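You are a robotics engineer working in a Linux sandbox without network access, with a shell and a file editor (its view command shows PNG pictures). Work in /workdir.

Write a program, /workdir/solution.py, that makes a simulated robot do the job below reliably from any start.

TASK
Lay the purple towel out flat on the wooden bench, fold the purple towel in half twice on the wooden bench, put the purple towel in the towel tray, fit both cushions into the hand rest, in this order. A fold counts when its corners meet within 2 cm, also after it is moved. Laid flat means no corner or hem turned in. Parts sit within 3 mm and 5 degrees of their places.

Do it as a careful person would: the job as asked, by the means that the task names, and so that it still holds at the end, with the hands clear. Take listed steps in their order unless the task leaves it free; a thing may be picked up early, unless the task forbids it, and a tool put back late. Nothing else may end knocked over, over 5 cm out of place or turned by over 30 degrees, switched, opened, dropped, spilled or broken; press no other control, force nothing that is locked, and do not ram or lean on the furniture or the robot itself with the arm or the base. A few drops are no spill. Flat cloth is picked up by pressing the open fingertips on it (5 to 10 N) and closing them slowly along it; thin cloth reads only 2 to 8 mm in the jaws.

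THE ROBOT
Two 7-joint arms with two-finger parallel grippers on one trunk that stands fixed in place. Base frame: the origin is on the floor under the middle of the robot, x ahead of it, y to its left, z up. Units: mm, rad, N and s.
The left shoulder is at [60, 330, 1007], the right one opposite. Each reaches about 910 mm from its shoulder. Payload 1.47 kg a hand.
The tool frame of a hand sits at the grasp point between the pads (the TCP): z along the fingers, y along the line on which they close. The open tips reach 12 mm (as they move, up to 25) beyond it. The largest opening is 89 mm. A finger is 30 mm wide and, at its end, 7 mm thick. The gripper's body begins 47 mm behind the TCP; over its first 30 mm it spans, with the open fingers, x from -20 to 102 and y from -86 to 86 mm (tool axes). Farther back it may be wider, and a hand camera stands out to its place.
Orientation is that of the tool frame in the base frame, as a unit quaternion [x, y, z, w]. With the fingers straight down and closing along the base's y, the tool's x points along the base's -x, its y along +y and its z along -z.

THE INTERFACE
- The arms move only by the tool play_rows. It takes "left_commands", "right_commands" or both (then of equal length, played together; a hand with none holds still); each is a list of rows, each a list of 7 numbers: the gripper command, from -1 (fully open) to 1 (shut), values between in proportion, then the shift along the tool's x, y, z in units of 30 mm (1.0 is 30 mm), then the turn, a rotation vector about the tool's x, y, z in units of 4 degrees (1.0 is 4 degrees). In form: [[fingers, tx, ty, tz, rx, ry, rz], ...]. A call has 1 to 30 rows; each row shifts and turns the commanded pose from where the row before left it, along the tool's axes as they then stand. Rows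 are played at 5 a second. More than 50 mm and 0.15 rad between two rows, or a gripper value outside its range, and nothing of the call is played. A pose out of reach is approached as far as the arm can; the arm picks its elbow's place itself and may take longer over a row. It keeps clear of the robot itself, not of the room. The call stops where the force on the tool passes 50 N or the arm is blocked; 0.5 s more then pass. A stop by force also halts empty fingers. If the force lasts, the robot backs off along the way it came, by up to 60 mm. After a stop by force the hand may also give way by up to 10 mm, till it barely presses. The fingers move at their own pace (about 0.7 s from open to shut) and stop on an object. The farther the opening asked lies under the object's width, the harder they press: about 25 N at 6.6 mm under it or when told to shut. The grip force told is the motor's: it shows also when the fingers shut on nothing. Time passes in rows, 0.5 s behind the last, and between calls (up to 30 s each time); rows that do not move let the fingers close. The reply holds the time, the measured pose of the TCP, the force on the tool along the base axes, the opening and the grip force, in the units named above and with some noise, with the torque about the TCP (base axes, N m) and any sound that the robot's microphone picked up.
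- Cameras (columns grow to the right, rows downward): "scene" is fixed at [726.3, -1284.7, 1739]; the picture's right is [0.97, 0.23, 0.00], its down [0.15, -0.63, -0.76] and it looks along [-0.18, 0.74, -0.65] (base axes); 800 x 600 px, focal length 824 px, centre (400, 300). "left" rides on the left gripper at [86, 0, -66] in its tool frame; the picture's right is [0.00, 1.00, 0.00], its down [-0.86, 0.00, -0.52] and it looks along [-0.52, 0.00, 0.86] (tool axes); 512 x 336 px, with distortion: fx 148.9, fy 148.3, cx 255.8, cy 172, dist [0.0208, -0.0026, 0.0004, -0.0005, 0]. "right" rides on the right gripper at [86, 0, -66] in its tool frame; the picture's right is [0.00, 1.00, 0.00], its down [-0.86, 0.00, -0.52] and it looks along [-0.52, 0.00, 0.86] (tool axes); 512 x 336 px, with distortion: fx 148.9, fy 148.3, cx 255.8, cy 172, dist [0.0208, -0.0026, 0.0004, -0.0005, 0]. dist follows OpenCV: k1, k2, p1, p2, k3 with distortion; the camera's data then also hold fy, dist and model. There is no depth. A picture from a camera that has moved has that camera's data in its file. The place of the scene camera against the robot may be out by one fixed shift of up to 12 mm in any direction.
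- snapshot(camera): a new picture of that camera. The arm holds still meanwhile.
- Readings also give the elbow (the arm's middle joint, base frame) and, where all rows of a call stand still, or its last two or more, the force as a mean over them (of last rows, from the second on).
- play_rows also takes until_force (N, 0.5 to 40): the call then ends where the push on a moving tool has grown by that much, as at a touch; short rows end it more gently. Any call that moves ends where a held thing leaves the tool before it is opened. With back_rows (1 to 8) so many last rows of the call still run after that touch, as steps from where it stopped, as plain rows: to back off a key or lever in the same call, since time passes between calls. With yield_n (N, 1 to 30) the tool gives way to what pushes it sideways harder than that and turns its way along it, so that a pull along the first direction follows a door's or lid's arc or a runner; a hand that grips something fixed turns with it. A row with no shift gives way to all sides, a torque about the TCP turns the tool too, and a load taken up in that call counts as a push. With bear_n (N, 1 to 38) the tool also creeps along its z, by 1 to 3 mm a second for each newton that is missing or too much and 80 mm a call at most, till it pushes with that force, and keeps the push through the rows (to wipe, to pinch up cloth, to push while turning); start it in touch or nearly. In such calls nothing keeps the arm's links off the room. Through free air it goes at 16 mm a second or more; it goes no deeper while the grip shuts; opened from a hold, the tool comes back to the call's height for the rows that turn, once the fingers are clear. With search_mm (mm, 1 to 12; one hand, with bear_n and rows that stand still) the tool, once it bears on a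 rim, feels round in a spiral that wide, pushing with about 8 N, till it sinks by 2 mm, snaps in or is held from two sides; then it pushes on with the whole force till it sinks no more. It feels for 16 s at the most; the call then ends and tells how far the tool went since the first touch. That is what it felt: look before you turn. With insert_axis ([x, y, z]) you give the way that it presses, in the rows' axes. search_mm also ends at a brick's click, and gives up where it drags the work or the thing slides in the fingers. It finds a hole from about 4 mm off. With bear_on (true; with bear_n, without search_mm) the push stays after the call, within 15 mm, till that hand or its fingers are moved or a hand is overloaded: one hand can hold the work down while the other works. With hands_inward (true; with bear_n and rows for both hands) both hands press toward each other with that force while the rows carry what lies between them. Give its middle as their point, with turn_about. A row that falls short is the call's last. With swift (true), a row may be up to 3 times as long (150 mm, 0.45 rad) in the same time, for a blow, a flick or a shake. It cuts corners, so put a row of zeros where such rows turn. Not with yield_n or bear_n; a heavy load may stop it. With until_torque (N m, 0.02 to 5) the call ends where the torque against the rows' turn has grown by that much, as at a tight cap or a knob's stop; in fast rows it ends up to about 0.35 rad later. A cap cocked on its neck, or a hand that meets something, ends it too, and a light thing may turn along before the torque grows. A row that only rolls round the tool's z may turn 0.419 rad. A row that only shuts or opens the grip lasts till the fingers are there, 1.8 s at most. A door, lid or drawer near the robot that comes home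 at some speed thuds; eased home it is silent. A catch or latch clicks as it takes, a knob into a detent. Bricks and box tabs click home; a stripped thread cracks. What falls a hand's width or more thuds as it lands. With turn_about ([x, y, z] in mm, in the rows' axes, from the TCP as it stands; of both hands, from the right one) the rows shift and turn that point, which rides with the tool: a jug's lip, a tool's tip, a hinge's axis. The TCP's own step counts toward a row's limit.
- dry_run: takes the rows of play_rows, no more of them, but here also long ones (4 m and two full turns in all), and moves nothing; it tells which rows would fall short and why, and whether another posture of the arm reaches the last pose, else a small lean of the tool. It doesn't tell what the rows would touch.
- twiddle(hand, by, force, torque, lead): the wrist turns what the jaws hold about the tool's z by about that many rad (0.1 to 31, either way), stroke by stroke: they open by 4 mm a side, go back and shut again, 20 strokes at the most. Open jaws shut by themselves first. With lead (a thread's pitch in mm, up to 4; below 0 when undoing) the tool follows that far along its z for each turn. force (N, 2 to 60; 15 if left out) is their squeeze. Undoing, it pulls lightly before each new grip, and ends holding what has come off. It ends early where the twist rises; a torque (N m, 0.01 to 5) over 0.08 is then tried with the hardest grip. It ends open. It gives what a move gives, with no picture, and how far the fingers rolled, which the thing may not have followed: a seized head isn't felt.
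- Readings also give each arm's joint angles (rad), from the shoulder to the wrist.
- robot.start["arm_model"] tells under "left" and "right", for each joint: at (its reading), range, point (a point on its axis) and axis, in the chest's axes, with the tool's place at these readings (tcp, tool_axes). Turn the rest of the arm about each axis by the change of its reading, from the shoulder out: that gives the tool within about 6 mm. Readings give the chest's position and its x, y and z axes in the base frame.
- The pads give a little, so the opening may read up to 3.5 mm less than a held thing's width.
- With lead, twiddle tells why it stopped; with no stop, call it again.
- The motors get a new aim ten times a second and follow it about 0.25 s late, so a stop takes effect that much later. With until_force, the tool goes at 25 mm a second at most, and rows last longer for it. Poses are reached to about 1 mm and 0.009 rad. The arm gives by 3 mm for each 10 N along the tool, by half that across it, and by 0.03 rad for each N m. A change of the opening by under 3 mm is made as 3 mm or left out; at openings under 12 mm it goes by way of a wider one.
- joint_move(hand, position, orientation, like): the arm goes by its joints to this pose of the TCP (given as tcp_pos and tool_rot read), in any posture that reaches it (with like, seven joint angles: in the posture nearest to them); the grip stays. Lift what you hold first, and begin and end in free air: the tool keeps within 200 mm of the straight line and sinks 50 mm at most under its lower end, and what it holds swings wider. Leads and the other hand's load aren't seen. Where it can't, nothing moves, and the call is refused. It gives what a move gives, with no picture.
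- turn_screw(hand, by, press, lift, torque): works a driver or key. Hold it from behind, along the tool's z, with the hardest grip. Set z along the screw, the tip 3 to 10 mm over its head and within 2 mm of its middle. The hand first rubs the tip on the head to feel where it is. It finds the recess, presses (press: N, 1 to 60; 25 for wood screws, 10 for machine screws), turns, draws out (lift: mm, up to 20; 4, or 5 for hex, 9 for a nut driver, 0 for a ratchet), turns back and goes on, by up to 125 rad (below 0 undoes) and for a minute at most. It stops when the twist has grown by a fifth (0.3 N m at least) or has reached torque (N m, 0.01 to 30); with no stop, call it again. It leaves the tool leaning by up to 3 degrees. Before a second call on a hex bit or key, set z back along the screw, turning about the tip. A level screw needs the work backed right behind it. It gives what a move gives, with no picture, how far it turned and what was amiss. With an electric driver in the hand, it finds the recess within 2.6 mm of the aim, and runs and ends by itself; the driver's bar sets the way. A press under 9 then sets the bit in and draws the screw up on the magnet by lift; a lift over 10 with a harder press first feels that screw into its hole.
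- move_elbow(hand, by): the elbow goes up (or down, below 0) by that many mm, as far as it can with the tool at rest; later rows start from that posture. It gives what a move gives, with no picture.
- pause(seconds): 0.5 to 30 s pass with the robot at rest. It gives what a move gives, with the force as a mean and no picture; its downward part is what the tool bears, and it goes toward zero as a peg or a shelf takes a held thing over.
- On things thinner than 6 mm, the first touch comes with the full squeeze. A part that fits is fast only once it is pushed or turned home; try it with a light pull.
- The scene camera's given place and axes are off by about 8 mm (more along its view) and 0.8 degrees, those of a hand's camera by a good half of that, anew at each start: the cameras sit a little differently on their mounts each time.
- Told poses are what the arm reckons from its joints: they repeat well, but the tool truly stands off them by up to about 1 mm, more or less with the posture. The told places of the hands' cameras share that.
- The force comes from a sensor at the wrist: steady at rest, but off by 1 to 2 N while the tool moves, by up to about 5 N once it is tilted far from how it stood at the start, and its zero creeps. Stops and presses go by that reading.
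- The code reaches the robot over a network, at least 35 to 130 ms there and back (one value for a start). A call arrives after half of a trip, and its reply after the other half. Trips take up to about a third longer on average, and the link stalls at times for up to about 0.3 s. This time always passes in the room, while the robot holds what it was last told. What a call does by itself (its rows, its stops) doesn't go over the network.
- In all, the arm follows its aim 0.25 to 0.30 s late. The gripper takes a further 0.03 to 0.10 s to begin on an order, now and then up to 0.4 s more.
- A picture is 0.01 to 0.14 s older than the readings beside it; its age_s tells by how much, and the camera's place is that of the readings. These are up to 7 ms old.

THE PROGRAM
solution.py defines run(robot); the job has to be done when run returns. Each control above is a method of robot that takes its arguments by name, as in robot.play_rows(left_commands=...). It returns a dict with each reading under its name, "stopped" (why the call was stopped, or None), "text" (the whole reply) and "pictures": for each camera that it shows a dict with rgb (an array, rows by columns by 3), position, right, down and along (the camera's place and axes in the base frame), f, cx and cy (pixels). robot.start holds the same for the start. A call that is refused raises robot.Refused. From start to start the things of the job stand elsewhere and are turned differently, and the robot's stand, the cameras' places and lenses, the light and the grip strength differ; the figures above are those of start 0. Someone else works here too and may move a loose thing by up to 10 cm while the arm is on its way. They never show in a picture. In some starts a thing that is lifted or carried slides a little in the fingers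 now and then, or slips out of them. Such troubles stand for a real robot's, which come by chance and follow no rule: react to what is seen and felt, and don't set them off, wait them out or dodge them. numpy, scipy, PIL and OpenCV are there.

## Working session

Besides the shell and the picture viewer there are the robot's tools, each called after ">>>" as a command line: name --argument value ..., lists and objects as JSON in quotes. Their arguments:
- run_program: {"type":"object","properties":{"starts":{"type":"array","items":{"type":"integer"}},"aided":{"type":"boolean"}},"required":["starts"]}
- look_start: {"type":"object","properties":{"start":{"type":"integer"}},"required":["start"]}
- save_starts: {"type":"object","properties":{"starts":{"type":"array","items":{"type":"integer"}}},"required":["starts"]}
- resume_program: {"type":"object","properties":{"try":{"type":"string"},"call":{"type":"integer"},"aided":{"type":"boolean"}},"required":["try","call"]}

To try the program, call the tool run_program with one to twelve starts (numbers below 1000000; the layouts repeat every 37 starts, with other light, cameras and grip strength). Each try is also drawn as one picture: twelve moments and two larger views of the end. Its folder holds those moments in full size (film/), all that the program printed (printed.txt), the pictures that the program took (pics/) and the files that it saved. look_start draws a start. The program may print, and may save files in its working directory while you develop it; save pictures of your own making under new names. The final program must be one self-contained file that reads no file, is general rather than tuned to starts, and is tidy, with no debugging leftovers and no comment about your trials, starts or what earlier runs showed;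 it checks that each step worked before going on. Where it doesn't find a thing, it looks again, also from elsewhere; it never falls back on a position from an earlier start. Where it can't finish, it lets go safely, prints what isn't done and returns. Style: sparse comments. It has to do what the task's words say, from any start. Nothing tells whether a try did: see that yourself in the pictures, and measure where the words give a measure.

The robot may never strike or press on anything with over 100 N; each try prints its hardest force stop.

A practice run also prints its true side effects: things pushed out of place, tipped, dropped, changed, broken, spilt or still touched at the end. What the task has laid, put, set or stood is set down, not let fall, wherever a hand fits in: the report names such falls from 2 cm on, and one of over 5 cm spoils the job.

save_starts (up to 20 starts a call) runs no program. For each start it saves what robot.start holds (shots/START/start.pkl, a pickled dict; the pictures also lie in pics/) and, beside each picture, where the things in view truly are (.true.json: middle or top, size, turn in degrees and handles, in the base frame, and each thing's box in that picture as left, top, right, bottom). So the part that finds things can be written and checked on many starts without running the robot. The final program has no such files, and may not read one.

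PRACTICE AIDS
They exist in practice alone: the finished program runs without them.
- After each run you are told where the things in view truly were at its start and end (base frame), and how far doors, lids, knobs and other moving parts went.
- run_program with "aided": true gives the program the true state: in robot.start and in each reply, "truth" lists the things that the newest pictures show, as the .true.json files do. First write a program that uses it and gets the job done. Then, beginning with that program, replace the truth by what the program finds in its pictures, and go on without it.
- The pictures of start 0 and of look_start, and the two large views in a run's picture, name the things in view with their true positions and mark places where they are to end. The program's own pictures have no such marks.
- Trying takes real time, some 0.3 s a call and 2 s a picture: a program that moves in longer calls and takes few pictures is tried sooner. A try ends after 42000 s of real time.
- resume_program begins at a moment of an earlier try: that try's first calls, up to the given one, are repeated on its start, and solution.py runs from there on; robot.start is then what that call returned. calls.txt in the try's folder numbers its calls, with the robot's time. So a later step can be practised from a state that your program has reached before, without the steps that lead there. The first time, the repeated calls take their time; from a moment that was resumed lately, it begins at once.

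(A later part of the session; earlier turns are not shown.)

View /workdir/view/a.png

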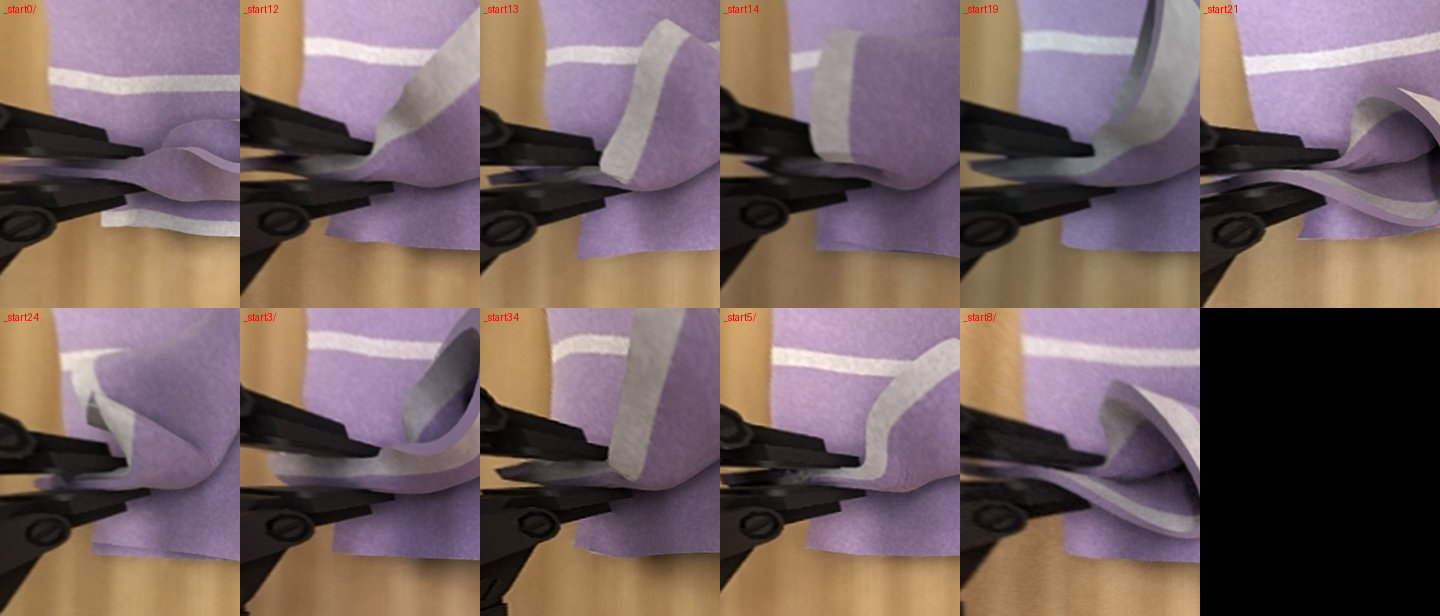

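```bash
cd /workdir && wc -l src/*.py dev/*.py && cat src/h_fold.py
```

```text
   164 src/a_vision.py
    78 src/b_plan.py
    81 src/c_things.py
   139 src/c_towel.py
   184 src/d_arms.py
   107 src/f_cell.py
   228 src/g_cloth.py
   134 src/h_fold.py
   176 src/i_cushions.py
    12 dev/build.py
    14 dev/cc.py
    34 dev/d.py
    25 dev/decide.py
     8 dev/e1.py
    32 dev/e10.py
    32 dev/e11.py
    34 dev/e12.py
    20 dev/e13.py
    42 dev/e14.py
    28 dev/e2.py
    59 dev/e3.py
    30 dev/e4.py
    17 dev/e5.py
    15 dev/e6.py
    10 dev/e7.py
    46 dev/e8.py
    17 dev/e9.py
    28 dev/fa.py
    30 dev/fing.py
    80 dev/fing2.py
    22 dev/fo.py
    92 dev/hooks.py
   112 dev/lib0.py
    46 dev/mock.py
    15 dev/mont.py
    13 dev/sc.py
    24 dev/sm.py
    16 dev/sn.py
    15 dev/st.py
    19 dev/views.py
  2278 total


def flat(towel):
    """The corners of a towel that lies flat; a hem may be a little slack, but nothing may be turned in."""
    return towel.shaped((LONG - 4, SHORT - 1), (15, 11), 8.5, 0.965)


class Folder(Cloth):
    """Folds the towel twice and lays it in its tray."""

    def fold(self, grips, depth, inset, layers, short):
        """Carries each corner in an arc to its mate; grips gives corner, mate and the lifted hem's way for each hand."""
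        cell, bites = self.cell, {}
        for hand, (corner, mate, hem) in grips.items():
            bite = bites[hand] = Bite(corner + hem * inset, unit(mate - corner), depth, 2 * (layers - 1))
            bite.turn = wrist_turn(hand, bite.spot, bite.turn, near=bearing(-hem) if len(grips) == 2 else None)
        if not self.pinch(bites, layers):
            return False

        def arc(goals, angles):
            return {hand: [cell.over(bite.spot + (goals[hand] - bite.spot) * (1 - np.cos(a)) / 2,
                                     0.4 * norm(goals[hand] - bite.spot) * np.sin(a) ** (P.get("power", 1) if a > 1.6 else 1) + 3 * layers + (3.5 * layers + 6) * a / np.pi,
                                     bite.turn, bite.still * lean * min(np.cos(a), 0)) for a in np.radians(angles)] for hand, bite in bites.items()}

        def room(lean):
            return min(slack(hand, cell.over(mate + hem * inset, 25, 0, -bites[hand].still * lean)) for hand, (_, mate, hem) in grips.items())

        lean = next((lean for lean in range(22, 6, -2) if room(lean) > 2), 6)
        note("lean", lean)  # dev
        goals = {hand: mate + hem * inset - bites[hand].still * (depth + short) for hand, (_, mate, hem) in grips.items()}
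        cell.move(arc(goals, [22, 45, 68, 90]), 30)
        note("mid")  # dev
        for hand, (_, mate, hem) in grips.items():
            goals[hand] += corner_in(cell.picture(hand), cell.top + 4 * layers, mate, [bites[hand].still, -hem]) - mate
            keep("mid%d%s" % (layers, hand), (DEV["pic"], DEV["truth"], cell.mount[hand], mate, hem))  # dev
            note("mate", hand, mate, goals[hand] + bites[hand].still * (depth + short) - hem * inset)  # dev
        if len(goals) == 2:
            middle, along = (goals["left"] + goals["right"]) / 2, unit(goals["left"] - goals["right"])
            goals = {hand: middle + along * (side * (LONG / 2 - inset + 1) - P.get("pre", (0, 0))[hand == "right"]) for hand, side in SIDE.items()}
            goals["left"][0] += P.get("bias", 0)  # dev
        cell.move(arc(goals, [112, 135, 158, 180]), 30)
        note("down")  # dev
        close_up(bites, "down", layers)  # dev
        openings = np.arange(8 + 5 * layers, depth + 30, 7.0)
        cell.trace({hand: self.scoop(goals[hand] - 2 * layers * bite.still, -bite.still, bite.turn, openings, cell.top + 6 * layers + 3, lean)
                    for hand, bite in bites.items()}, openings)
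        note("opened")  # dev
        close_up(bites, "opened", layers)  # dev
        cell.move({hand: pose(cell.at(hand)[:3] + raised(8 * bite.still, 75), bite.turn) for hand, bite in bites.items()}, 20)
        note("released")  # dev
        close_up(bites, "released", layers)  # dev
        return True

    def fold_forward(self, corners):
        near_left, near_right, far_right, far_left = corners
        hem = unit(far_right - far_left)
        self.middle = (corners.mean(0) + corners[:2].mean(0)) / 2
        return self.fold({"left": (far_left, near_left, hem), "right": (far_right, near_right, -hem)}, 36, 18, 1, 5)

    def fold_across(self, corners):
        near_left, near_right, _, far_left = corners
        self.middle = (corners.mean(0) + corners[1:3].mean(0)) / 2
        return self.fold({"left": (near_left, near_right, unit(far_left - near_left))}, P.get("bite2", 46), 30, 2, P.get("short2", 5))

    def scoop(self, pivot, inward, turn, openings, floor, leans):
        """Poses in which the inner finger stays over the pivot while the outer one slides along the floor."""
        stations = []
        for opening, lean in np.broadcast(openings, np.radians(leans)):
            tips = raised(pivot - inward * opening / 2 * np.cos(lean), floor + (7 + opening / 2) * np.sin(lean))
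            at = pose(tips, turn, inward * np.degrees(lean))
            stations.append(shifted(at, -frame(at)[:, 2] * tip_length(opening)))
        return np.array(stations)

    def carry(self, corners, tray):
        """Takes the folded towel by its far side and tows it over the tray's rim; its layers would shift if it hung free."""
        cell, middle, depth = self.cell, corners.mean(0), P.get("depth", 54)
        end = corners[2:].mean(0)
        inward, back = unit(middle - end), ray(wrap(tray.turn, 180) + 90)
        pivot, swing = end + inward * depth + unit(corners[2] - corners[3]) * P.get("aside", 0), wrap(bearing(back) - bearing(inward))
        turn = bearing(inward) + 90
        turn += wrist_turns({"right": [(pivot, turn), (tray.middle, turn + swing)]})["right"]
        openings = np.arange(depth + 16, 19, -6.0)
        firm, light = np.degrees(np.arcsin(np.minimum([[13], [16]] / (openings + 7), 0.57)))
        stations = self.scoop(pivot, inward, turn, openings, cell.top - 1, firm)
        cell.jaws["right"], self.middle = openings[0], middle
        if cell.travel({"right": shifted(stations[0], [0, 0, 45])}) and cell.move({"right": stations[0]}, 9):
            note("down")  # dev
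            cell.trace({"right": np.repeat(stations, 2, 0)}, np.repeat(openings, 2))
            cell.grip(["right"], 0)
        note("shut")  # dev
        if not 10.5 < cell.width("right") < 35:
            return self.let_go({"right": inward})

        def towed(place, height, part=1.0):
            return cell.over(place, height, turn + swing * part, 28 * turned(inward, swing * part))

        low, high = P.get("low", 25), P.get("high", 55)
        goal, gate = tray.middle + turned(pivot - middle, swing) + 8 * back, tray.middle + turned(pivot - middle, swing) + 185 * back
        bend = [towed(pivot - 20 * inward + 25 * (turned(back, swing * part) - back), low, part) for part in (0, 0.33, 0.67, 1)]
        cell.move({"right": bend}, 15)
        note("turned")  # dev
        cell.move({"right": towed(gate, high)}, 20)
        note("gate")  # dev
        cell.move({"right": towed(goal + 45 * back, high)}, 15)
        note("over")  # dev
        stations = self.scoop(goal, back, turn + swing, openings, cell.top + 6, light)[::-1]
        cell.move({"right": stations[0]}, 10)
        self.middle = tray.middle
        note("in")  # dev
        cell.trace({"right": stations}, openings[::-1])
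        note("opened")  # dev
        cell.shift(["right"], [0, 0, 70], 20)
        note("released")  # dev

    def stow(self):
        """Looks, then takes the next step that the towel's shape allows; a spoilt fold is opened again."""
        cell, folds, tray = self.cell, 0, None
        for _ in range(P.get("ops", 40)):
            if folds == 2 and tray is None:
                tray = cell.locate(tray_in, "towel tray", 330)[0]
            towel = self.look(2 ** folds)
            if folds == 2 and tray.gap(towel.middle) == 0:
                return True
            if folds == 2 and (corners := towel.shaped((203, 145), (14 + P.get("lax", 0), 14 + P.get("lax", 0)), 12 + P.get("lax", 0), 0.85)) is not None:
                self.carry(corners, tray)
            elif folds and (corners := towel.shaped((LONG + 2, 136), (18, 17), 12, 0.9)) is not None:
                folds, tray = 1 + self.fold_across(corners), None
            elif folds:
                folds, self.held_at, self.spreads = 0, [], [LONG] * 6
            elif (corners := flat(towel)) is not None:
                folds += self.fold_forward(corners)
            else:
                self.open_up(towel)
        return False
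```

```bash
cd /workdir && cat src/g_cloth.py
```

```text
class Bite:
    """A pinch at the cloth's edge: the inner finger stands depth inside it, the outer one just off it."""

    def __init__(self, edge, inward, depth, lean=0.0):
        self.still, self.lean = inward, inward * lean
        self.opening = depth + 11
        self.start = edge + inward * (depth - self.opening / 2)
        self.spot = edge + inward * (depth - 2)
        self.turn = bearing(inward) + 90

    def astride(self, tip, depth):
        """Sets the fingers down on both sides of a tip instead."""
        self.start = self.spot = tip.point - depth * tip.out
        self.still, self.turn = np.zeros(2), self.turn - 90


class Cloth:
    """Finds the towel and lays it out flat."""

    def __init__(self, cell):
        self.cell = cell
        self.middle = np.array([460.0, 200.0])
        self.held_at = []
        self.missed = []
        self.heaped = True
        self.spreads = []

    def look(self, layers=1):
        cell, height = self.cell, 380 if layers == 1 else 300
        for _ in range(5):
            aim = np.clip(self.middle, (420, -550), (600, 200))
            towel = towel_in(cell.look(HANDS[int(aim[1] < -130)], aim, height), cell.top + 5 * layers)
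            if towel is None:
                self.middle, height = np.array([500.0, -400 if aim[1] > -130 else 100]), 400
                continue
            self.middle = (towel.line.min(0) + towel.line.max(0)) / 2
            if (np.abs(np.clip(self.middle, (420, -550), (600, 200)) - aim) < (60, 170)).all():
                note_towel(towel)  # dev
                return towel
        raise Unfinished("the towel is not in sight")

    def pinch(self, bites, layers=1):
        """Presses the open fingertips on the cloth and sweeps its edge up; lets go again unless every hand holds some."""
        cell, sides = self.cell, {hand: bite.still for hand, bite in bites.items()}
        for hand, bite in bites.items():
            cell.jaws[hand] = opening = bite.opening
        if cell.travel({hand: cell.over(b.start, 8 + 4 * layers + 0.4 * norm(b.lean), b.turn, b.lean) for hand, b in bites.items()}):
            cell.grip(bites, *[opening] * 5, bear_n=5 + 2 * layers)
            note("press")  # dev
            close_up(bites, "press", layers)  # dev
            cell.sweep(sides, opening, 0, bear_n=5 + 2 * layers)
            note("shut")  # dev
            close_up(bites, "shut", layers)  # dev
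        missed = [bite.spot for hand, bite in bites.items() if not 5 * layers - 3 < cell.width(hand) < 25]
        self.missed = self.missed[-3:] + missed if missed else []
        if missed:
            self.let_go(sides)
        return not missed

    def holds(self, hands):
        return all(self.cell.width(hand) > 1.2 for hand in hands)

    def let_go(self, sides):
        """Opens away from the side on which the cloth lies."""
        self.cell.sweep(sides, min(map(self.cell.width, sides)), 50)
        note("opened")  # dev
        self.cell.shift(sides, [0, 0, 75], 26)
        note("released")  # dev

    def misses(self, tip):
        return sum(norm(tip.point - 25 * tip.out - spot) < 25 for spot in self.missed)

    def strain(self, hand, tip):
        """How much the arm falls short of a tip with its fingers upright."""
        return max(12 - slack(hand, self.cell.over(tip.point - 13 * tip.out, 106, 0)), 0)

    def reaches(self, hand, tip):
        return self.strain(hand, tip) < 42

    def bite(self, hand, tip):
        """A narrow tip is taken astride, and so is one that the hand has to lean toward; a miss changes the way."""
        bite = Bite(tip.point, -tip.out, 45)
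        bite.lean = self.cell.stretched(hand, bite.start, 106, 0)[4:]
        narrow, far = tip.grade < 0.3 and tip.angle < 82, bite.lean @ tip.out > 4
        if tip.slant == 45 and (narrow or far) != (self.misses(tip) % 2 == 1):
            bite.astride(tip, 13 if narrow else 18)
        return bite

    def lane(self, hand):
        """The two ends of the stretch along which one hand trails the towel."""
        y = self.cell.place[1]
        return np.array([[460, 240], [470, y - 200]] if hand == "left" else [[460, y - 200], [480, 70]])

    def drag(self, towel, tip):
        """Pulls the heap out along the bench by one tip; anything else is hung out by it first."""
        cell, hand = self.cell, "left" if self.reaches("left", tip) and tip.point[1] > -235 else "right"
        bite, (origin, goal) = self.bite(hand, tip), self.lane(hand)
        direct = self.heaped and hand == "left" and min(towel.middle[1], bite.spot[1]) > goal[1] + 150
        pull = unit(goal - (towel.middle if direct else origin))
        swing = wrap(bearing(pull) - bearing(tip.out))
        bite.turn += wrist_turns({hand: [(bite.spot, bite.turn), (goal, bite.turn + swing)]})[hand]
        note("drag", hand, bite.spot, goal, round(bite.turn), round(swing), bite.still.any(), direct)  # dev
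        self.held_at, self.spreads = [], []
        if not self.pinch({hand: bite}):
            return
        if direct:
            way = [(bite.spot + 0.15 * (goal - bite.spot), 60, 0.3), (goal - 40 * pull, 60, 1), (goal, 10, 1)]
            cell.move({hand: [cell.stretched(hand, p, z, bite.turn + swing * part) for p, z, part in way]}, 35)
        else:
            above = [460, np.clip(towel.middle[1], -150, 240) if hand == "left" else min(towel.middle[1], -50)]
            cell.move({hand: cell.stretched(hand, above, 400, bite.turn + swing / 2)}, 35)
            self.trail(hand, bite.turn + swing)
        note("dragged")  # dev
        self.heaped = False
        self.held_at = [cell.at(hand)[:2] + pull * 20] if self.holds([hand]) and tip.grade > 0.3 else []
        self.middle = goal - 170 * pull
        self.let_go({hand: -pull * norm(bite.still)})

    def trail(self, hand, turn):
        """Lets the towel hang free from one hand, then lays it down across the bench."""
        origin, goal = self.lane(hand)
        way = [(origin, 490), (origin, 455), (goal + 0.1 * (origin - goal), 70), (goal, 10)]
        if self.holds([hand]):
            self.cell.move({hand: [self.cell.stretched(hand, p, z, turn) for p, z in way]}, 35)

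    def spread(self, towel, tips, length):
        """Lifts a hem by two places, pulls it taut and lays the towel down away from the robot."""
        cell, tips, drop = self.cell, dict(zip(HANDS, tips)), LONG + SHORT - length
        # Held by a short hem, the towel is laid aslant, so that both hands can get at a long one next.
        angle, end = (0, cell.place + (110, 0)) if length == LONG else (20, np.array([755, 76 + cell.place[1] / 3]))
        flips = (towel.middle - tips["left"].point) @ across(tips["left"].point - tips["right"].point) < 0
        bites, swings, stations = {}, {}, {}
        for hand, side in SIDE.items():
            tip, bite = tips[hand], bites.setdefault(hand, self.bite(hand, tips[hand]))
            out = angle + side * (180 - tip.slant if flips else tip.slant)
            swings[hand] = wrap(out - bearing(tip.out)) + side * 2 * tip.slant * flips
            stations[hand] = [(bite.spot, bite.turn), (cell.place + turned(np.array([0, side * 115]), angle), bite.turn + swings[hand])]
        for hand, extra in wrist_turns(stations).items():
            bites[hand].turn += extra
        note("spread", [(b.spot, round(b.turn), round(swings[h]), b.still.any(), tips[h].slant) for h, b in bites.items()], length, flips)  # dev
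        self.held_at, self.spreads = [], self.spreads + [length]
        if not self.pinch(bites):
            return

        def through(span, *stations, **options):
            cell.move({hand: [cell.stretched(hand, end + turned(np.array([-back, aside + side * span / 2]), angle), height,
                                             bites[hand].turn + swings[hand] * part, -ray(angle) * max(height - 35, 0) / 11)
                              for back, aside, height, part in stations] for hand, side in SIDE.items()}, **options)
            return self.holds(HANDS)

        span = min(norm(bites["left"].spot - bites["right"].spot) + 5, length - 65)
        # A hem held by one corner only is drawn toward that corner, so that its loose end trails out.
        toward = np.sign(tips["left"].slant - tips["right"].slant)
        last = np.clip(end[1] + toward * (LONG - 50 - span) / 2, -span / 2 - 10, span / 2 + 10) - end[1] if toward else 0
        first = last - 90 * toward
        held = through(span, (drop + 40, first, drop + 10, 0.8), step=40)
        note("lifted")  # dev
        held = held and through(span + 40 if toward else length - 35, (drop + 40, first, drop + 10, 0.8), step=5, until_force=3)
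        note("taut")  # dev
        span = norm(cell.at("left")[:2] - cell.at("right")[:2]) - 6
        if held:
            through(span, (drop + 30, first, drop - 30, 0.9), (75, last - 30 * toward, 35, 1), (0, last, 11, 1), step=25)
        note("laid")  # dev
        self.middle = cell.place
        holding = [hand for hand in HANDS if self.holds([hand])]
        if len(holding) == 1 and cell.at(holding[0])[2] > cell.top + 90:
            hand, other = holding[0], HANDS[holding[0] == "left"]
            cell.jaws[other] = OPEN
            cell.move({other: cell.parked(other)})
            self.trail(hand, cell.at(hand)[3])
            return self.let_go({hand: np.subtract(*self.lane(hand))})
        outward = {hand: ray(angle + side * tips[hand].slant) for hand, side in SIDE.items()}
        self.held_at = [cell.at(hand)[:2] + 25 * outward[hand] for hand in holding if tips[hand].slant == 45]
        self.let_go({hand: -outward[hand] * norm(bites[hand].still) for hand in HANDS})

    def just_held(self, tip):
        return max([1 - norm(tip.point - p) / 150 for p in self.held_at if norm(tip.point - p) < 45], default=0)

    def trust(self, tip):
        return max(tip.grade, 0.4 * self.just_held(tip)) * 0.7 ** self.misses(tip)

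    def edges(self, towel):
        """Pairs of places on one hem, with that hem's length and how much a spread by them promises."""
        for a in (tip for tip in towel.tips if tip.sure > 0.3):
            for b, length in product(towel.tips, (LONG, SHORT)):
                gap, seen = norm(a.point - b.point), a.runs[a.side(length)]
                at_fold = abs(seen - gap) < 25 and seen < length - 30 and b.grade < 0.4
                if 0.65 * length < gap < length + 15 and not at_fold:
                    worth = 1 if length == LONG else 0.1 if self.spreads[-1:] == [SHORT] else 0.6
                    likely = max(self.trust(b), 0.5 * (seen > length - 30 and b.angle < 140) * 0.7 ** self.misses(b))
                    if b.sure > 0.3 and (a.white == b.white) != (length == SHORT):
                        likely *= 0.3
                    facing = a.points_at(b, length, 28) * (1 - b.sure * (1 - b.points_at(a, length, 35)))
                    yield a, b, length, worth * self.trust(a) * likely * facing * min(gap / (length - 30), 1) ** 2
            if 215 < a.runs[a.long] < LONG - 15:
                b = a.hem_end(towel.line, LONG if towel.area > 0.65 * LONG * SHORT else 225)
                gap = norm(a.point - b.point)
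                yield a, b, LONG, self.trust(a) * 0.7 ** self.misses(b) * (gap > 180) * (0.04 + gap / 1700)

    def best_edge(self, towel):
        best, choice = 0.07, None
        for a, b, length, score in self.edges(towel):
            for tips in ((a, b), (b, a)):
                room = elbow_room(*(tip.point - 30 * tip.out for tip in tips))
                merit = score * (1 - max(map(self.strain, HANDS, tips)) / 100)
                if merit > best and room > 140 and all(map(self.reaches, HANDS, tips)):
                    best, choice = merit, (tips, length)
        return choice

    def best_tip(self, towel):
        def merit(tip):
            if self.heaped and towel.area < 0.33 * LONG * SHORT:
                return (0.3 * tip.grade + (tip.point - towel.middle) @ ray(-15) / 100) * 0.7 ** self.misses(tip)
            return self.trust(tip) * (1 - 0.5 * self.just_held(tip)) + norm(tip.point - towel.middle) / 1000 * 0.7 ** self.misses(tip)
        tips = [tip for tip in towel.tips if any(self.reaches(hand, tip) for hand in HANDS)]
        if not tips:
            raise Unfinished("the towel is out of reach")
        return max(tips, key=merit)

    def open_up(self, towel):
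        """One step toward flat; after several spreads in vain the towel is hung out by a corner."""
        edge = len(self.spreads) < 6 and self.best_edge(towel)
        if edge:
            self.spread(towel, *edge)
        else:
            self.drag(towel, self.best_tip(towel))
```

```bash
cd /workdir && cat src/d_arms.py src/f_cell.py
```

```text
def pose(point, turn, lean=(0, 0)):
    """TCP, bearing of the camera side, and the fingers' lean from straight down (degrees toward x and y)."""
    return np.r_[point, turn, lean].astype(float)


def frame(at):
    lean = Rotation.from_rotvec([at[5], -at[4], 0], degrees=True)
    return (lean * Rotation.from_euler("xz", [180, at[3]], degrees=True)).as_matrix()


def shifted(at, by):
    return at + np.r_[by, np.zeros(6 - len(by))]


def tip_length(opening):
    return float(np.interp(opening, [0, 20, 40, 60, 89], [24.4, 25, 24, 20.9, 12.1]))


def heading(hand, point):
    return bearing(np.asarray(point)[:2] - SHOULDER[hand][:2])


def wrist_turn(hand, point, turn, period=180, near=None):
    """The equivalent turn that is nearest to the middle of the wrist's range."""
    near = heading(hand, point) if near is None else near
    return near + wrap(turn - near, period)


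def wrist_turns(grips):
    """Half turns to add to each hand's (point, turn) stations, to spare the wrists and keep the cameras apart."""
    def strain(extra):
        ways = [[(np.asarray(p), t + e) for p, t in way] for way, e in zip(grips.values(), extra)]
        rolls = [[abs(t - heading(hand, p)) for p, t in way] for hand, way in zip(grips, ways)]
        cost = sum(max(roll) + 10 * max(max(roll) - 125, 0) + 100 * max(roll[0] - 160, 0) for roll in rolls)
        for (p, t), (q, u) in zip(*ways) if len(ways) == 2 else ():
            cost += 3 * max(150 - norm(p + 90 * ray(t) - q - 90 * ray(u)), 0)
        return cost
    return dict(zip(grips, min(product(range(-540, 541, 180), repeat=len(grips)), key=strain)))


def wrist(hand, at):
    """The wrist's place, seen from the shoulder."""
    return at[:3] - 247 * frame(at)[:, 2] - SHOULDER[hand]


def slack(hand, at):
    """How much of the arm's length is left at this pose."""
    axis, reach = frame(at)[:, 2], wrist(hand, at)
    along = reach @ axis
    return 630 - np.hypot(along, norm(reach - along * axis) - 76)


def twist(hand, angles):
    """How far the upper arm is turned from its best set, which keeps the left elbow off the wall; a tenth of a wrist roll goes into it."""
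    return angles[2] - 0.1 * angles[6] - (0.3 if hand == "left" else 0)


def elbow_room(left, right):
    """How far apart the arms stay, seen from above, with the hands at these spots."""
    lines = [np.linspace(SHOULDER[hand][:2], spot, 40) for hand, spot in zip(HANDS, (left, right))]
    return norm(lines[0][:, None] - lines[1]).min()


class Arms:
    def __init__(self, robot):
        self.robot = robot
        self.state = robot.start
        self.model = robot.start["arm_model"]
        self.jaws = {hand: OPEN for hand in HANDS}

    def read(self, hand, name):
        return np.array(self.state[f"{hand}_{name}"], float)

    def at(self, hand):
        point = self.read(hand, "tcp_pos")
        axes = Rotation.from_quat(self.read(hand, "tool_rot")).as_matrix()
        lean = unit(axes[:2, 2]) * np.degrees(np.arccos(np.clip(-axes[2, 2], -1, 1)))
        upright = Rotation.from_rotvec([-lean[1], lean[0], 0], degrees=True).as_matrix() @ axes
        roll = np.degrees(self.read(hand, "joint angles")[6]) * (1 if hand == "left" else -1)
        return pose(point, wrist_turn(hand, point, bearing(upright[:, 0]), 360, heading(hand, point) + roll), lean)

    def swivel(self, hand):
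        """Degrees by which the elbow has swung out of the arm's upright plane."""
        axis = unit(wrist(hand, self.at(hand)))
        side = unit(np.cross(axis, [0, 0, 1]))
        elbow = self.read(hand, "elbow") - SHOULDER[hand]
        return abs(bearing([elbow @ np.cross(side, axis), elbow @ side]))

    def posture(self, hand, at):
        """Joint angles for a pose with the elbow on top."""
        model = {key: np.array(value) for key, value in self.model[hand].items()}

        def misfit(angles):
            point, axes = model["tcp"], model["tool_axes"].T
            turns = Rotation.from_rotvec(model["axis"] * (angles - model["at"])[:, None]).as_matrix()
            for turn, pivot in zip(turns[::-1], model["point"][::-1]):
                point, axes = turn @ (point - pivot) + pivot, turn @ axes
            return np.r_[point + (0, 0, SHOULDER[hand][2]) - at[:3], 300 * (axes - frame(at)).ravel(), 50 * twist(hand, angles)]

        side, way = 1 if hand == "left" else -1, heading(hand, at)
        return least_squares(misfit, np.radians([-side * way, 15, 0, 100, 0, 70, side * (at[3] - way)])).x

    def raise_elbow(self, hand):
        """Brings the elbow back on top; for free air only."""
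        if self.swivel(hand) > 28 or not -0.14 < twist(hand, self.read(hand, "joint angles")) < 0.3:
            note("raise", hand, round(self.swivel(hand)), round(twist(hand, self.read(hand, "joint angles")), 2))  # dev
            try:
                self.state = self.robot.joint_move(
                    hand=hand, position=self.read(hand, "tcp_pos").tolist(),
                    orientation=self.read(hand, "tool_rot").tolist(), like=self.posture(hand, self.at(hand)).tolist())
            except self.robot.Refused:
                self.state = self.robot.move_elbow(hand=hand, by=250)
                note("refused", hand)  # dev

    def play(self, rows, **options):
        self.state = self.robot.play_rows(**{f"{hand}_commands": rows[hand] for hand in rows}, **options)
        return not self.state["stopped"]

    def row(self, hand, start=None, end=None):
        step = np.zeros(6)
        if start is not None:
            axes = frame(start)
            step[:3] = axes.T @ (end[:3] - start[:3]) / 30
            step[3:] = Rotation.from_matrix(axes.T @ frame(end)).as_rotvec(degrees=True) / 4
        return [float(np.clip(1 - 2 * self.jaws[hand] / OPEN, -1, 1))] + step.tolist()

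    def move(self, ways, step=45, **options):
        """Takes the hands together through their poses; False if something stopped them."""
        ways = {hand: np.vstack([self.at(hand), way]) for hand, way in ways.items()}
        legs = np.abs(np.diff(list(ways.values()), axis=1))
        cost = np.maximum(norm(legs[..., :3]) / step, (legs[..., 3] + norm(legs[..., 4:])) / 7.5).max(0)
        clock = np.r_[0, np.cumsum(np.maximum(np.ceil(cost), 1))]
        ticks = np.arange(clock[-1] + 1)
        ways = {hand: np.stack([np.interp(ticks, clock, c) for c in way.T], -1) for hand, way in ways.items()}
        first = 0
        while first < len(ticks) - 1:
            low = [hand for hand in ways if self.swivel(hand) > 35]
            for hand in low:
                note("swivel", hand, self.swivel(hand), self.at(hand))  # dev
                self.state = self.robot.move_elbow(hand=hand, by=250)
            count = 5 if any(self.swivel(hand) > 35 for hand in low) else 30
            parts = {hand: way[first:first + count + 1] for hand, way in ways.items()}
            if not self.play({h: [self.row(h, a, b) for a, b in zip(p, p[1:])] for h, p in parts.items()}, **options):
                return False
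            first += count
        return True

    def trace(self, ways, openings):
        """One row for each pose, with its own opening."""
        rows = {hand: [] for hand in ways}
        for hand, way in ways.items():
            for start, end, self.jaws[hand] in zip([self.at(hand), *way], way, openings):
                rows[hand].append(self.row(hand, start, end))
        return self.play(rows)

    def shift(self, hands, by, step=45, **options):
        return self.move({hand: shifted(self.at(hand), by) for hand in hands}, step, **options)

    def grip(self, hands, *openings, **options):
        rows = {hand: [] for hand in hands}
        for opening in openings:
            for hand in hands:
                self.jaws[hand] = opening
                rows[hand].append(self.row(hand))
        return self.play(rows, **options)

    def sweep(self, still, start, end, **options):
        """Opens or shuts the jaws step by step, while the finger on the given side stays where it is."""
        stages = np.linspace(max(start, 4), max(end, 4), 5)
        rows = {}
        for hand, side in still.items():
            at = self.at(hand)
            axis = frame(at)[:, 1]
            step = shifted(at, axis * np.sign(axis[:2] @ side) * (stages[0] - stages[1]) / 2)
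            rows[hand] = []
            for k, opening in enumerate([start, *stages[1:-1], end]):
                self.jaws[hand] = opening
                rows[hand].append(self.row(hand, at, step) if k < 4 else self.row(hand))
        return self.play(rows, **options)

    def width(self, hand):
        return float(self.read(hand, "gripper_width"))


OVERVIEWS = [(690, -430), (500, -480), (760, -250), (680, -640), (520, -220)]


class Unfinished(Exception):
    pass


class Cell(Arms):
    """The arms with their cameras, over the bench."""

    def __init__(self, robot):
        super().__init__(robot)
        self.mount = {hand: calibrate(robot.start["pictures"][hand]) for hand in HANDS}
        self.top = 750.0
        self.place = np.array([565.0, 50.0])

    def picture(self, hand):
        return View(self.robot.snapshot(camera=hand)["pictures"][hand], self.mount[hand])

    def over(self, xy, height, turn, lean=(0, 0)):
        """Pose with the shut fingertips at this height over the bench."""
        at = pose(raised(xy, self.top + height), turn, lean)
        return shifted(at, -frame(at)[:, 2] * tip_length(0))

    def stretched(self, hand, xy, height, turn, lean=(0, 0)):
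        """Like over, but leaning away from the shoulder as far as it takes to get there."""
        way = heading(hand, xy)
        turn = np.clip(turn, way - 160, way + 160)
        poses = [self.over(xy, height + 0.3 * more, turn, lean + ray(way) * more) for more in range(0, 50, 3)]
        return next((at for at in poses if slack(hand, at) > 12), poses[-1])

    def viewpoint(self, hand, xy, height):
        """Pose from which the camera takes in the bench round a spot, with the arm neither folded nor stretched."""
        def tilted(tilt):
            at = pose(np.zeros(3), 0, (tilt, 0))
            ahead = height * np.tan(np.radians(max(12 - tilt, 0)))
            return shifted(at, raised(xy + (ahead, 0), self.top + height) - frame(at) @ LENS)

        def strain(at):
            return abs(at[4] - 12) + max(400 - norm(wrist(hand, at)[:2]), 0) + max(10 - slack(hand, at), 0)

        at = min(map(tilted, range(-12, 34, 3)), key=strain)
        while slack(hand, at) < 5:
            at = shifted(at, np.outer([-10, 0, 1.5], ray(heading(hand, at))).ravel())
        return at

    def parked(self, hand):
        return pose([450, 290, self.top + 420], 0, (0, 20)) if hand == "left" else pose([450, -500, self.top + 380], 0)

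    def travel(self, goals, clear=130):
        """Goes to the goals by a way above all that stands on the bench; a hand with no goal parks."""
        goals = {hand: goals.get(hand, self.parked(hand)) for hand in HANDS}
        rise, across_to = {}, {}
        for hand, goal in goals.items():
            rise[hand], across_to[hand] = self.at(hand), goal.copy()
            for at in (rise[hand], across_to[hand]):
                at[2] = max(at[2], self.top + clear)
        if max(rise[hand][2] - self.at(hand)[2] for hand in HANDS) > 10:
            self.move(rise)
        for hand in HANDS:
            self.raise_elbow(hand)
        if not self.move(across_to):
            return False
        for hand in HANDS:
            self.raise_elbow(hand)
        down = {hand: goal for hand, goal in goals.items() if goal[2] < across_to[hand][2]}
        return not down or self.move(down)

    def look(self, hand, xy, height):
        self.jaws = {hand: OPEN for hand in HANDS}
        self.travel({hand: self.viewpoint(hand, np.asarray(xy, float), height)})
        return self.picture(hand)

    def locate(self, finder, name, height, hint=None):
        """Looks for a thing, from elsewhere if need be, until it is seen lying right under the camera."""
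        spots = list(OVERVIEWS)
        for _ in range(len(spots) + 6):
            if hint is None and not spots:
                break
            view = self.look("right", spots.pop(0), 360) if hint is None else self.look("right", hint, height)
            box = finder(view, self.top)
            if box is not None and hint is not None and norm(box.middle - hint) < 12:
                return box, view
            hint = None if box is None else box.middle
        raise Unfinished(f"the {name} is not in sight")

    def survey(self):
        """Feels the bench's height at a bare spot, and chooses the place for the towel clear of the other things."""
        view = self.look("right", (560, -200), 370)
        plan = Plan(view, (330, -600), (800, 300), self.top + 15, 3.0)
        room = ndimage.distance_transform_edt(np.pad(closed(plan.wood, 2), 1))[1:-1, 1:-1] * plan.cell
        merit = 5 * np.minimum(room, 80) - norm(plan.xy - (510, -130))
        spot = plan.xy[np.unravel_index(merit.argmax(), merit.shape)]
        self.jaws["right"] = 0
        self.travel({"right": self.over(spot, 70, 0)})
        if self.move({"right": self.over(spot, -75, 0)}, 5, until_force=5):
            raise Unfinished("the bench was not felt")
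        self.grip(["right"], *[0] * 5, bear_n=5)
        self.top = self.at("right")[2] - tip_length(0)
        note("survey", spot, round(self.top, 2))  # dev
        note("touch")  # dev
        things = opened(plan.grey | plan.pink | plan.gold, 2) & ~grown(opened(plan.purple, 1), 10) & (plan.xy[..., 1] < 0)
        edge = max([plan.xy[blob][:, 1].max() for blob in blobs(things, 100)], default=-200)
        self.place[1] = np.clip(edge + 270, 35, 110)
        note("place", self.place, edge)  # dev
```

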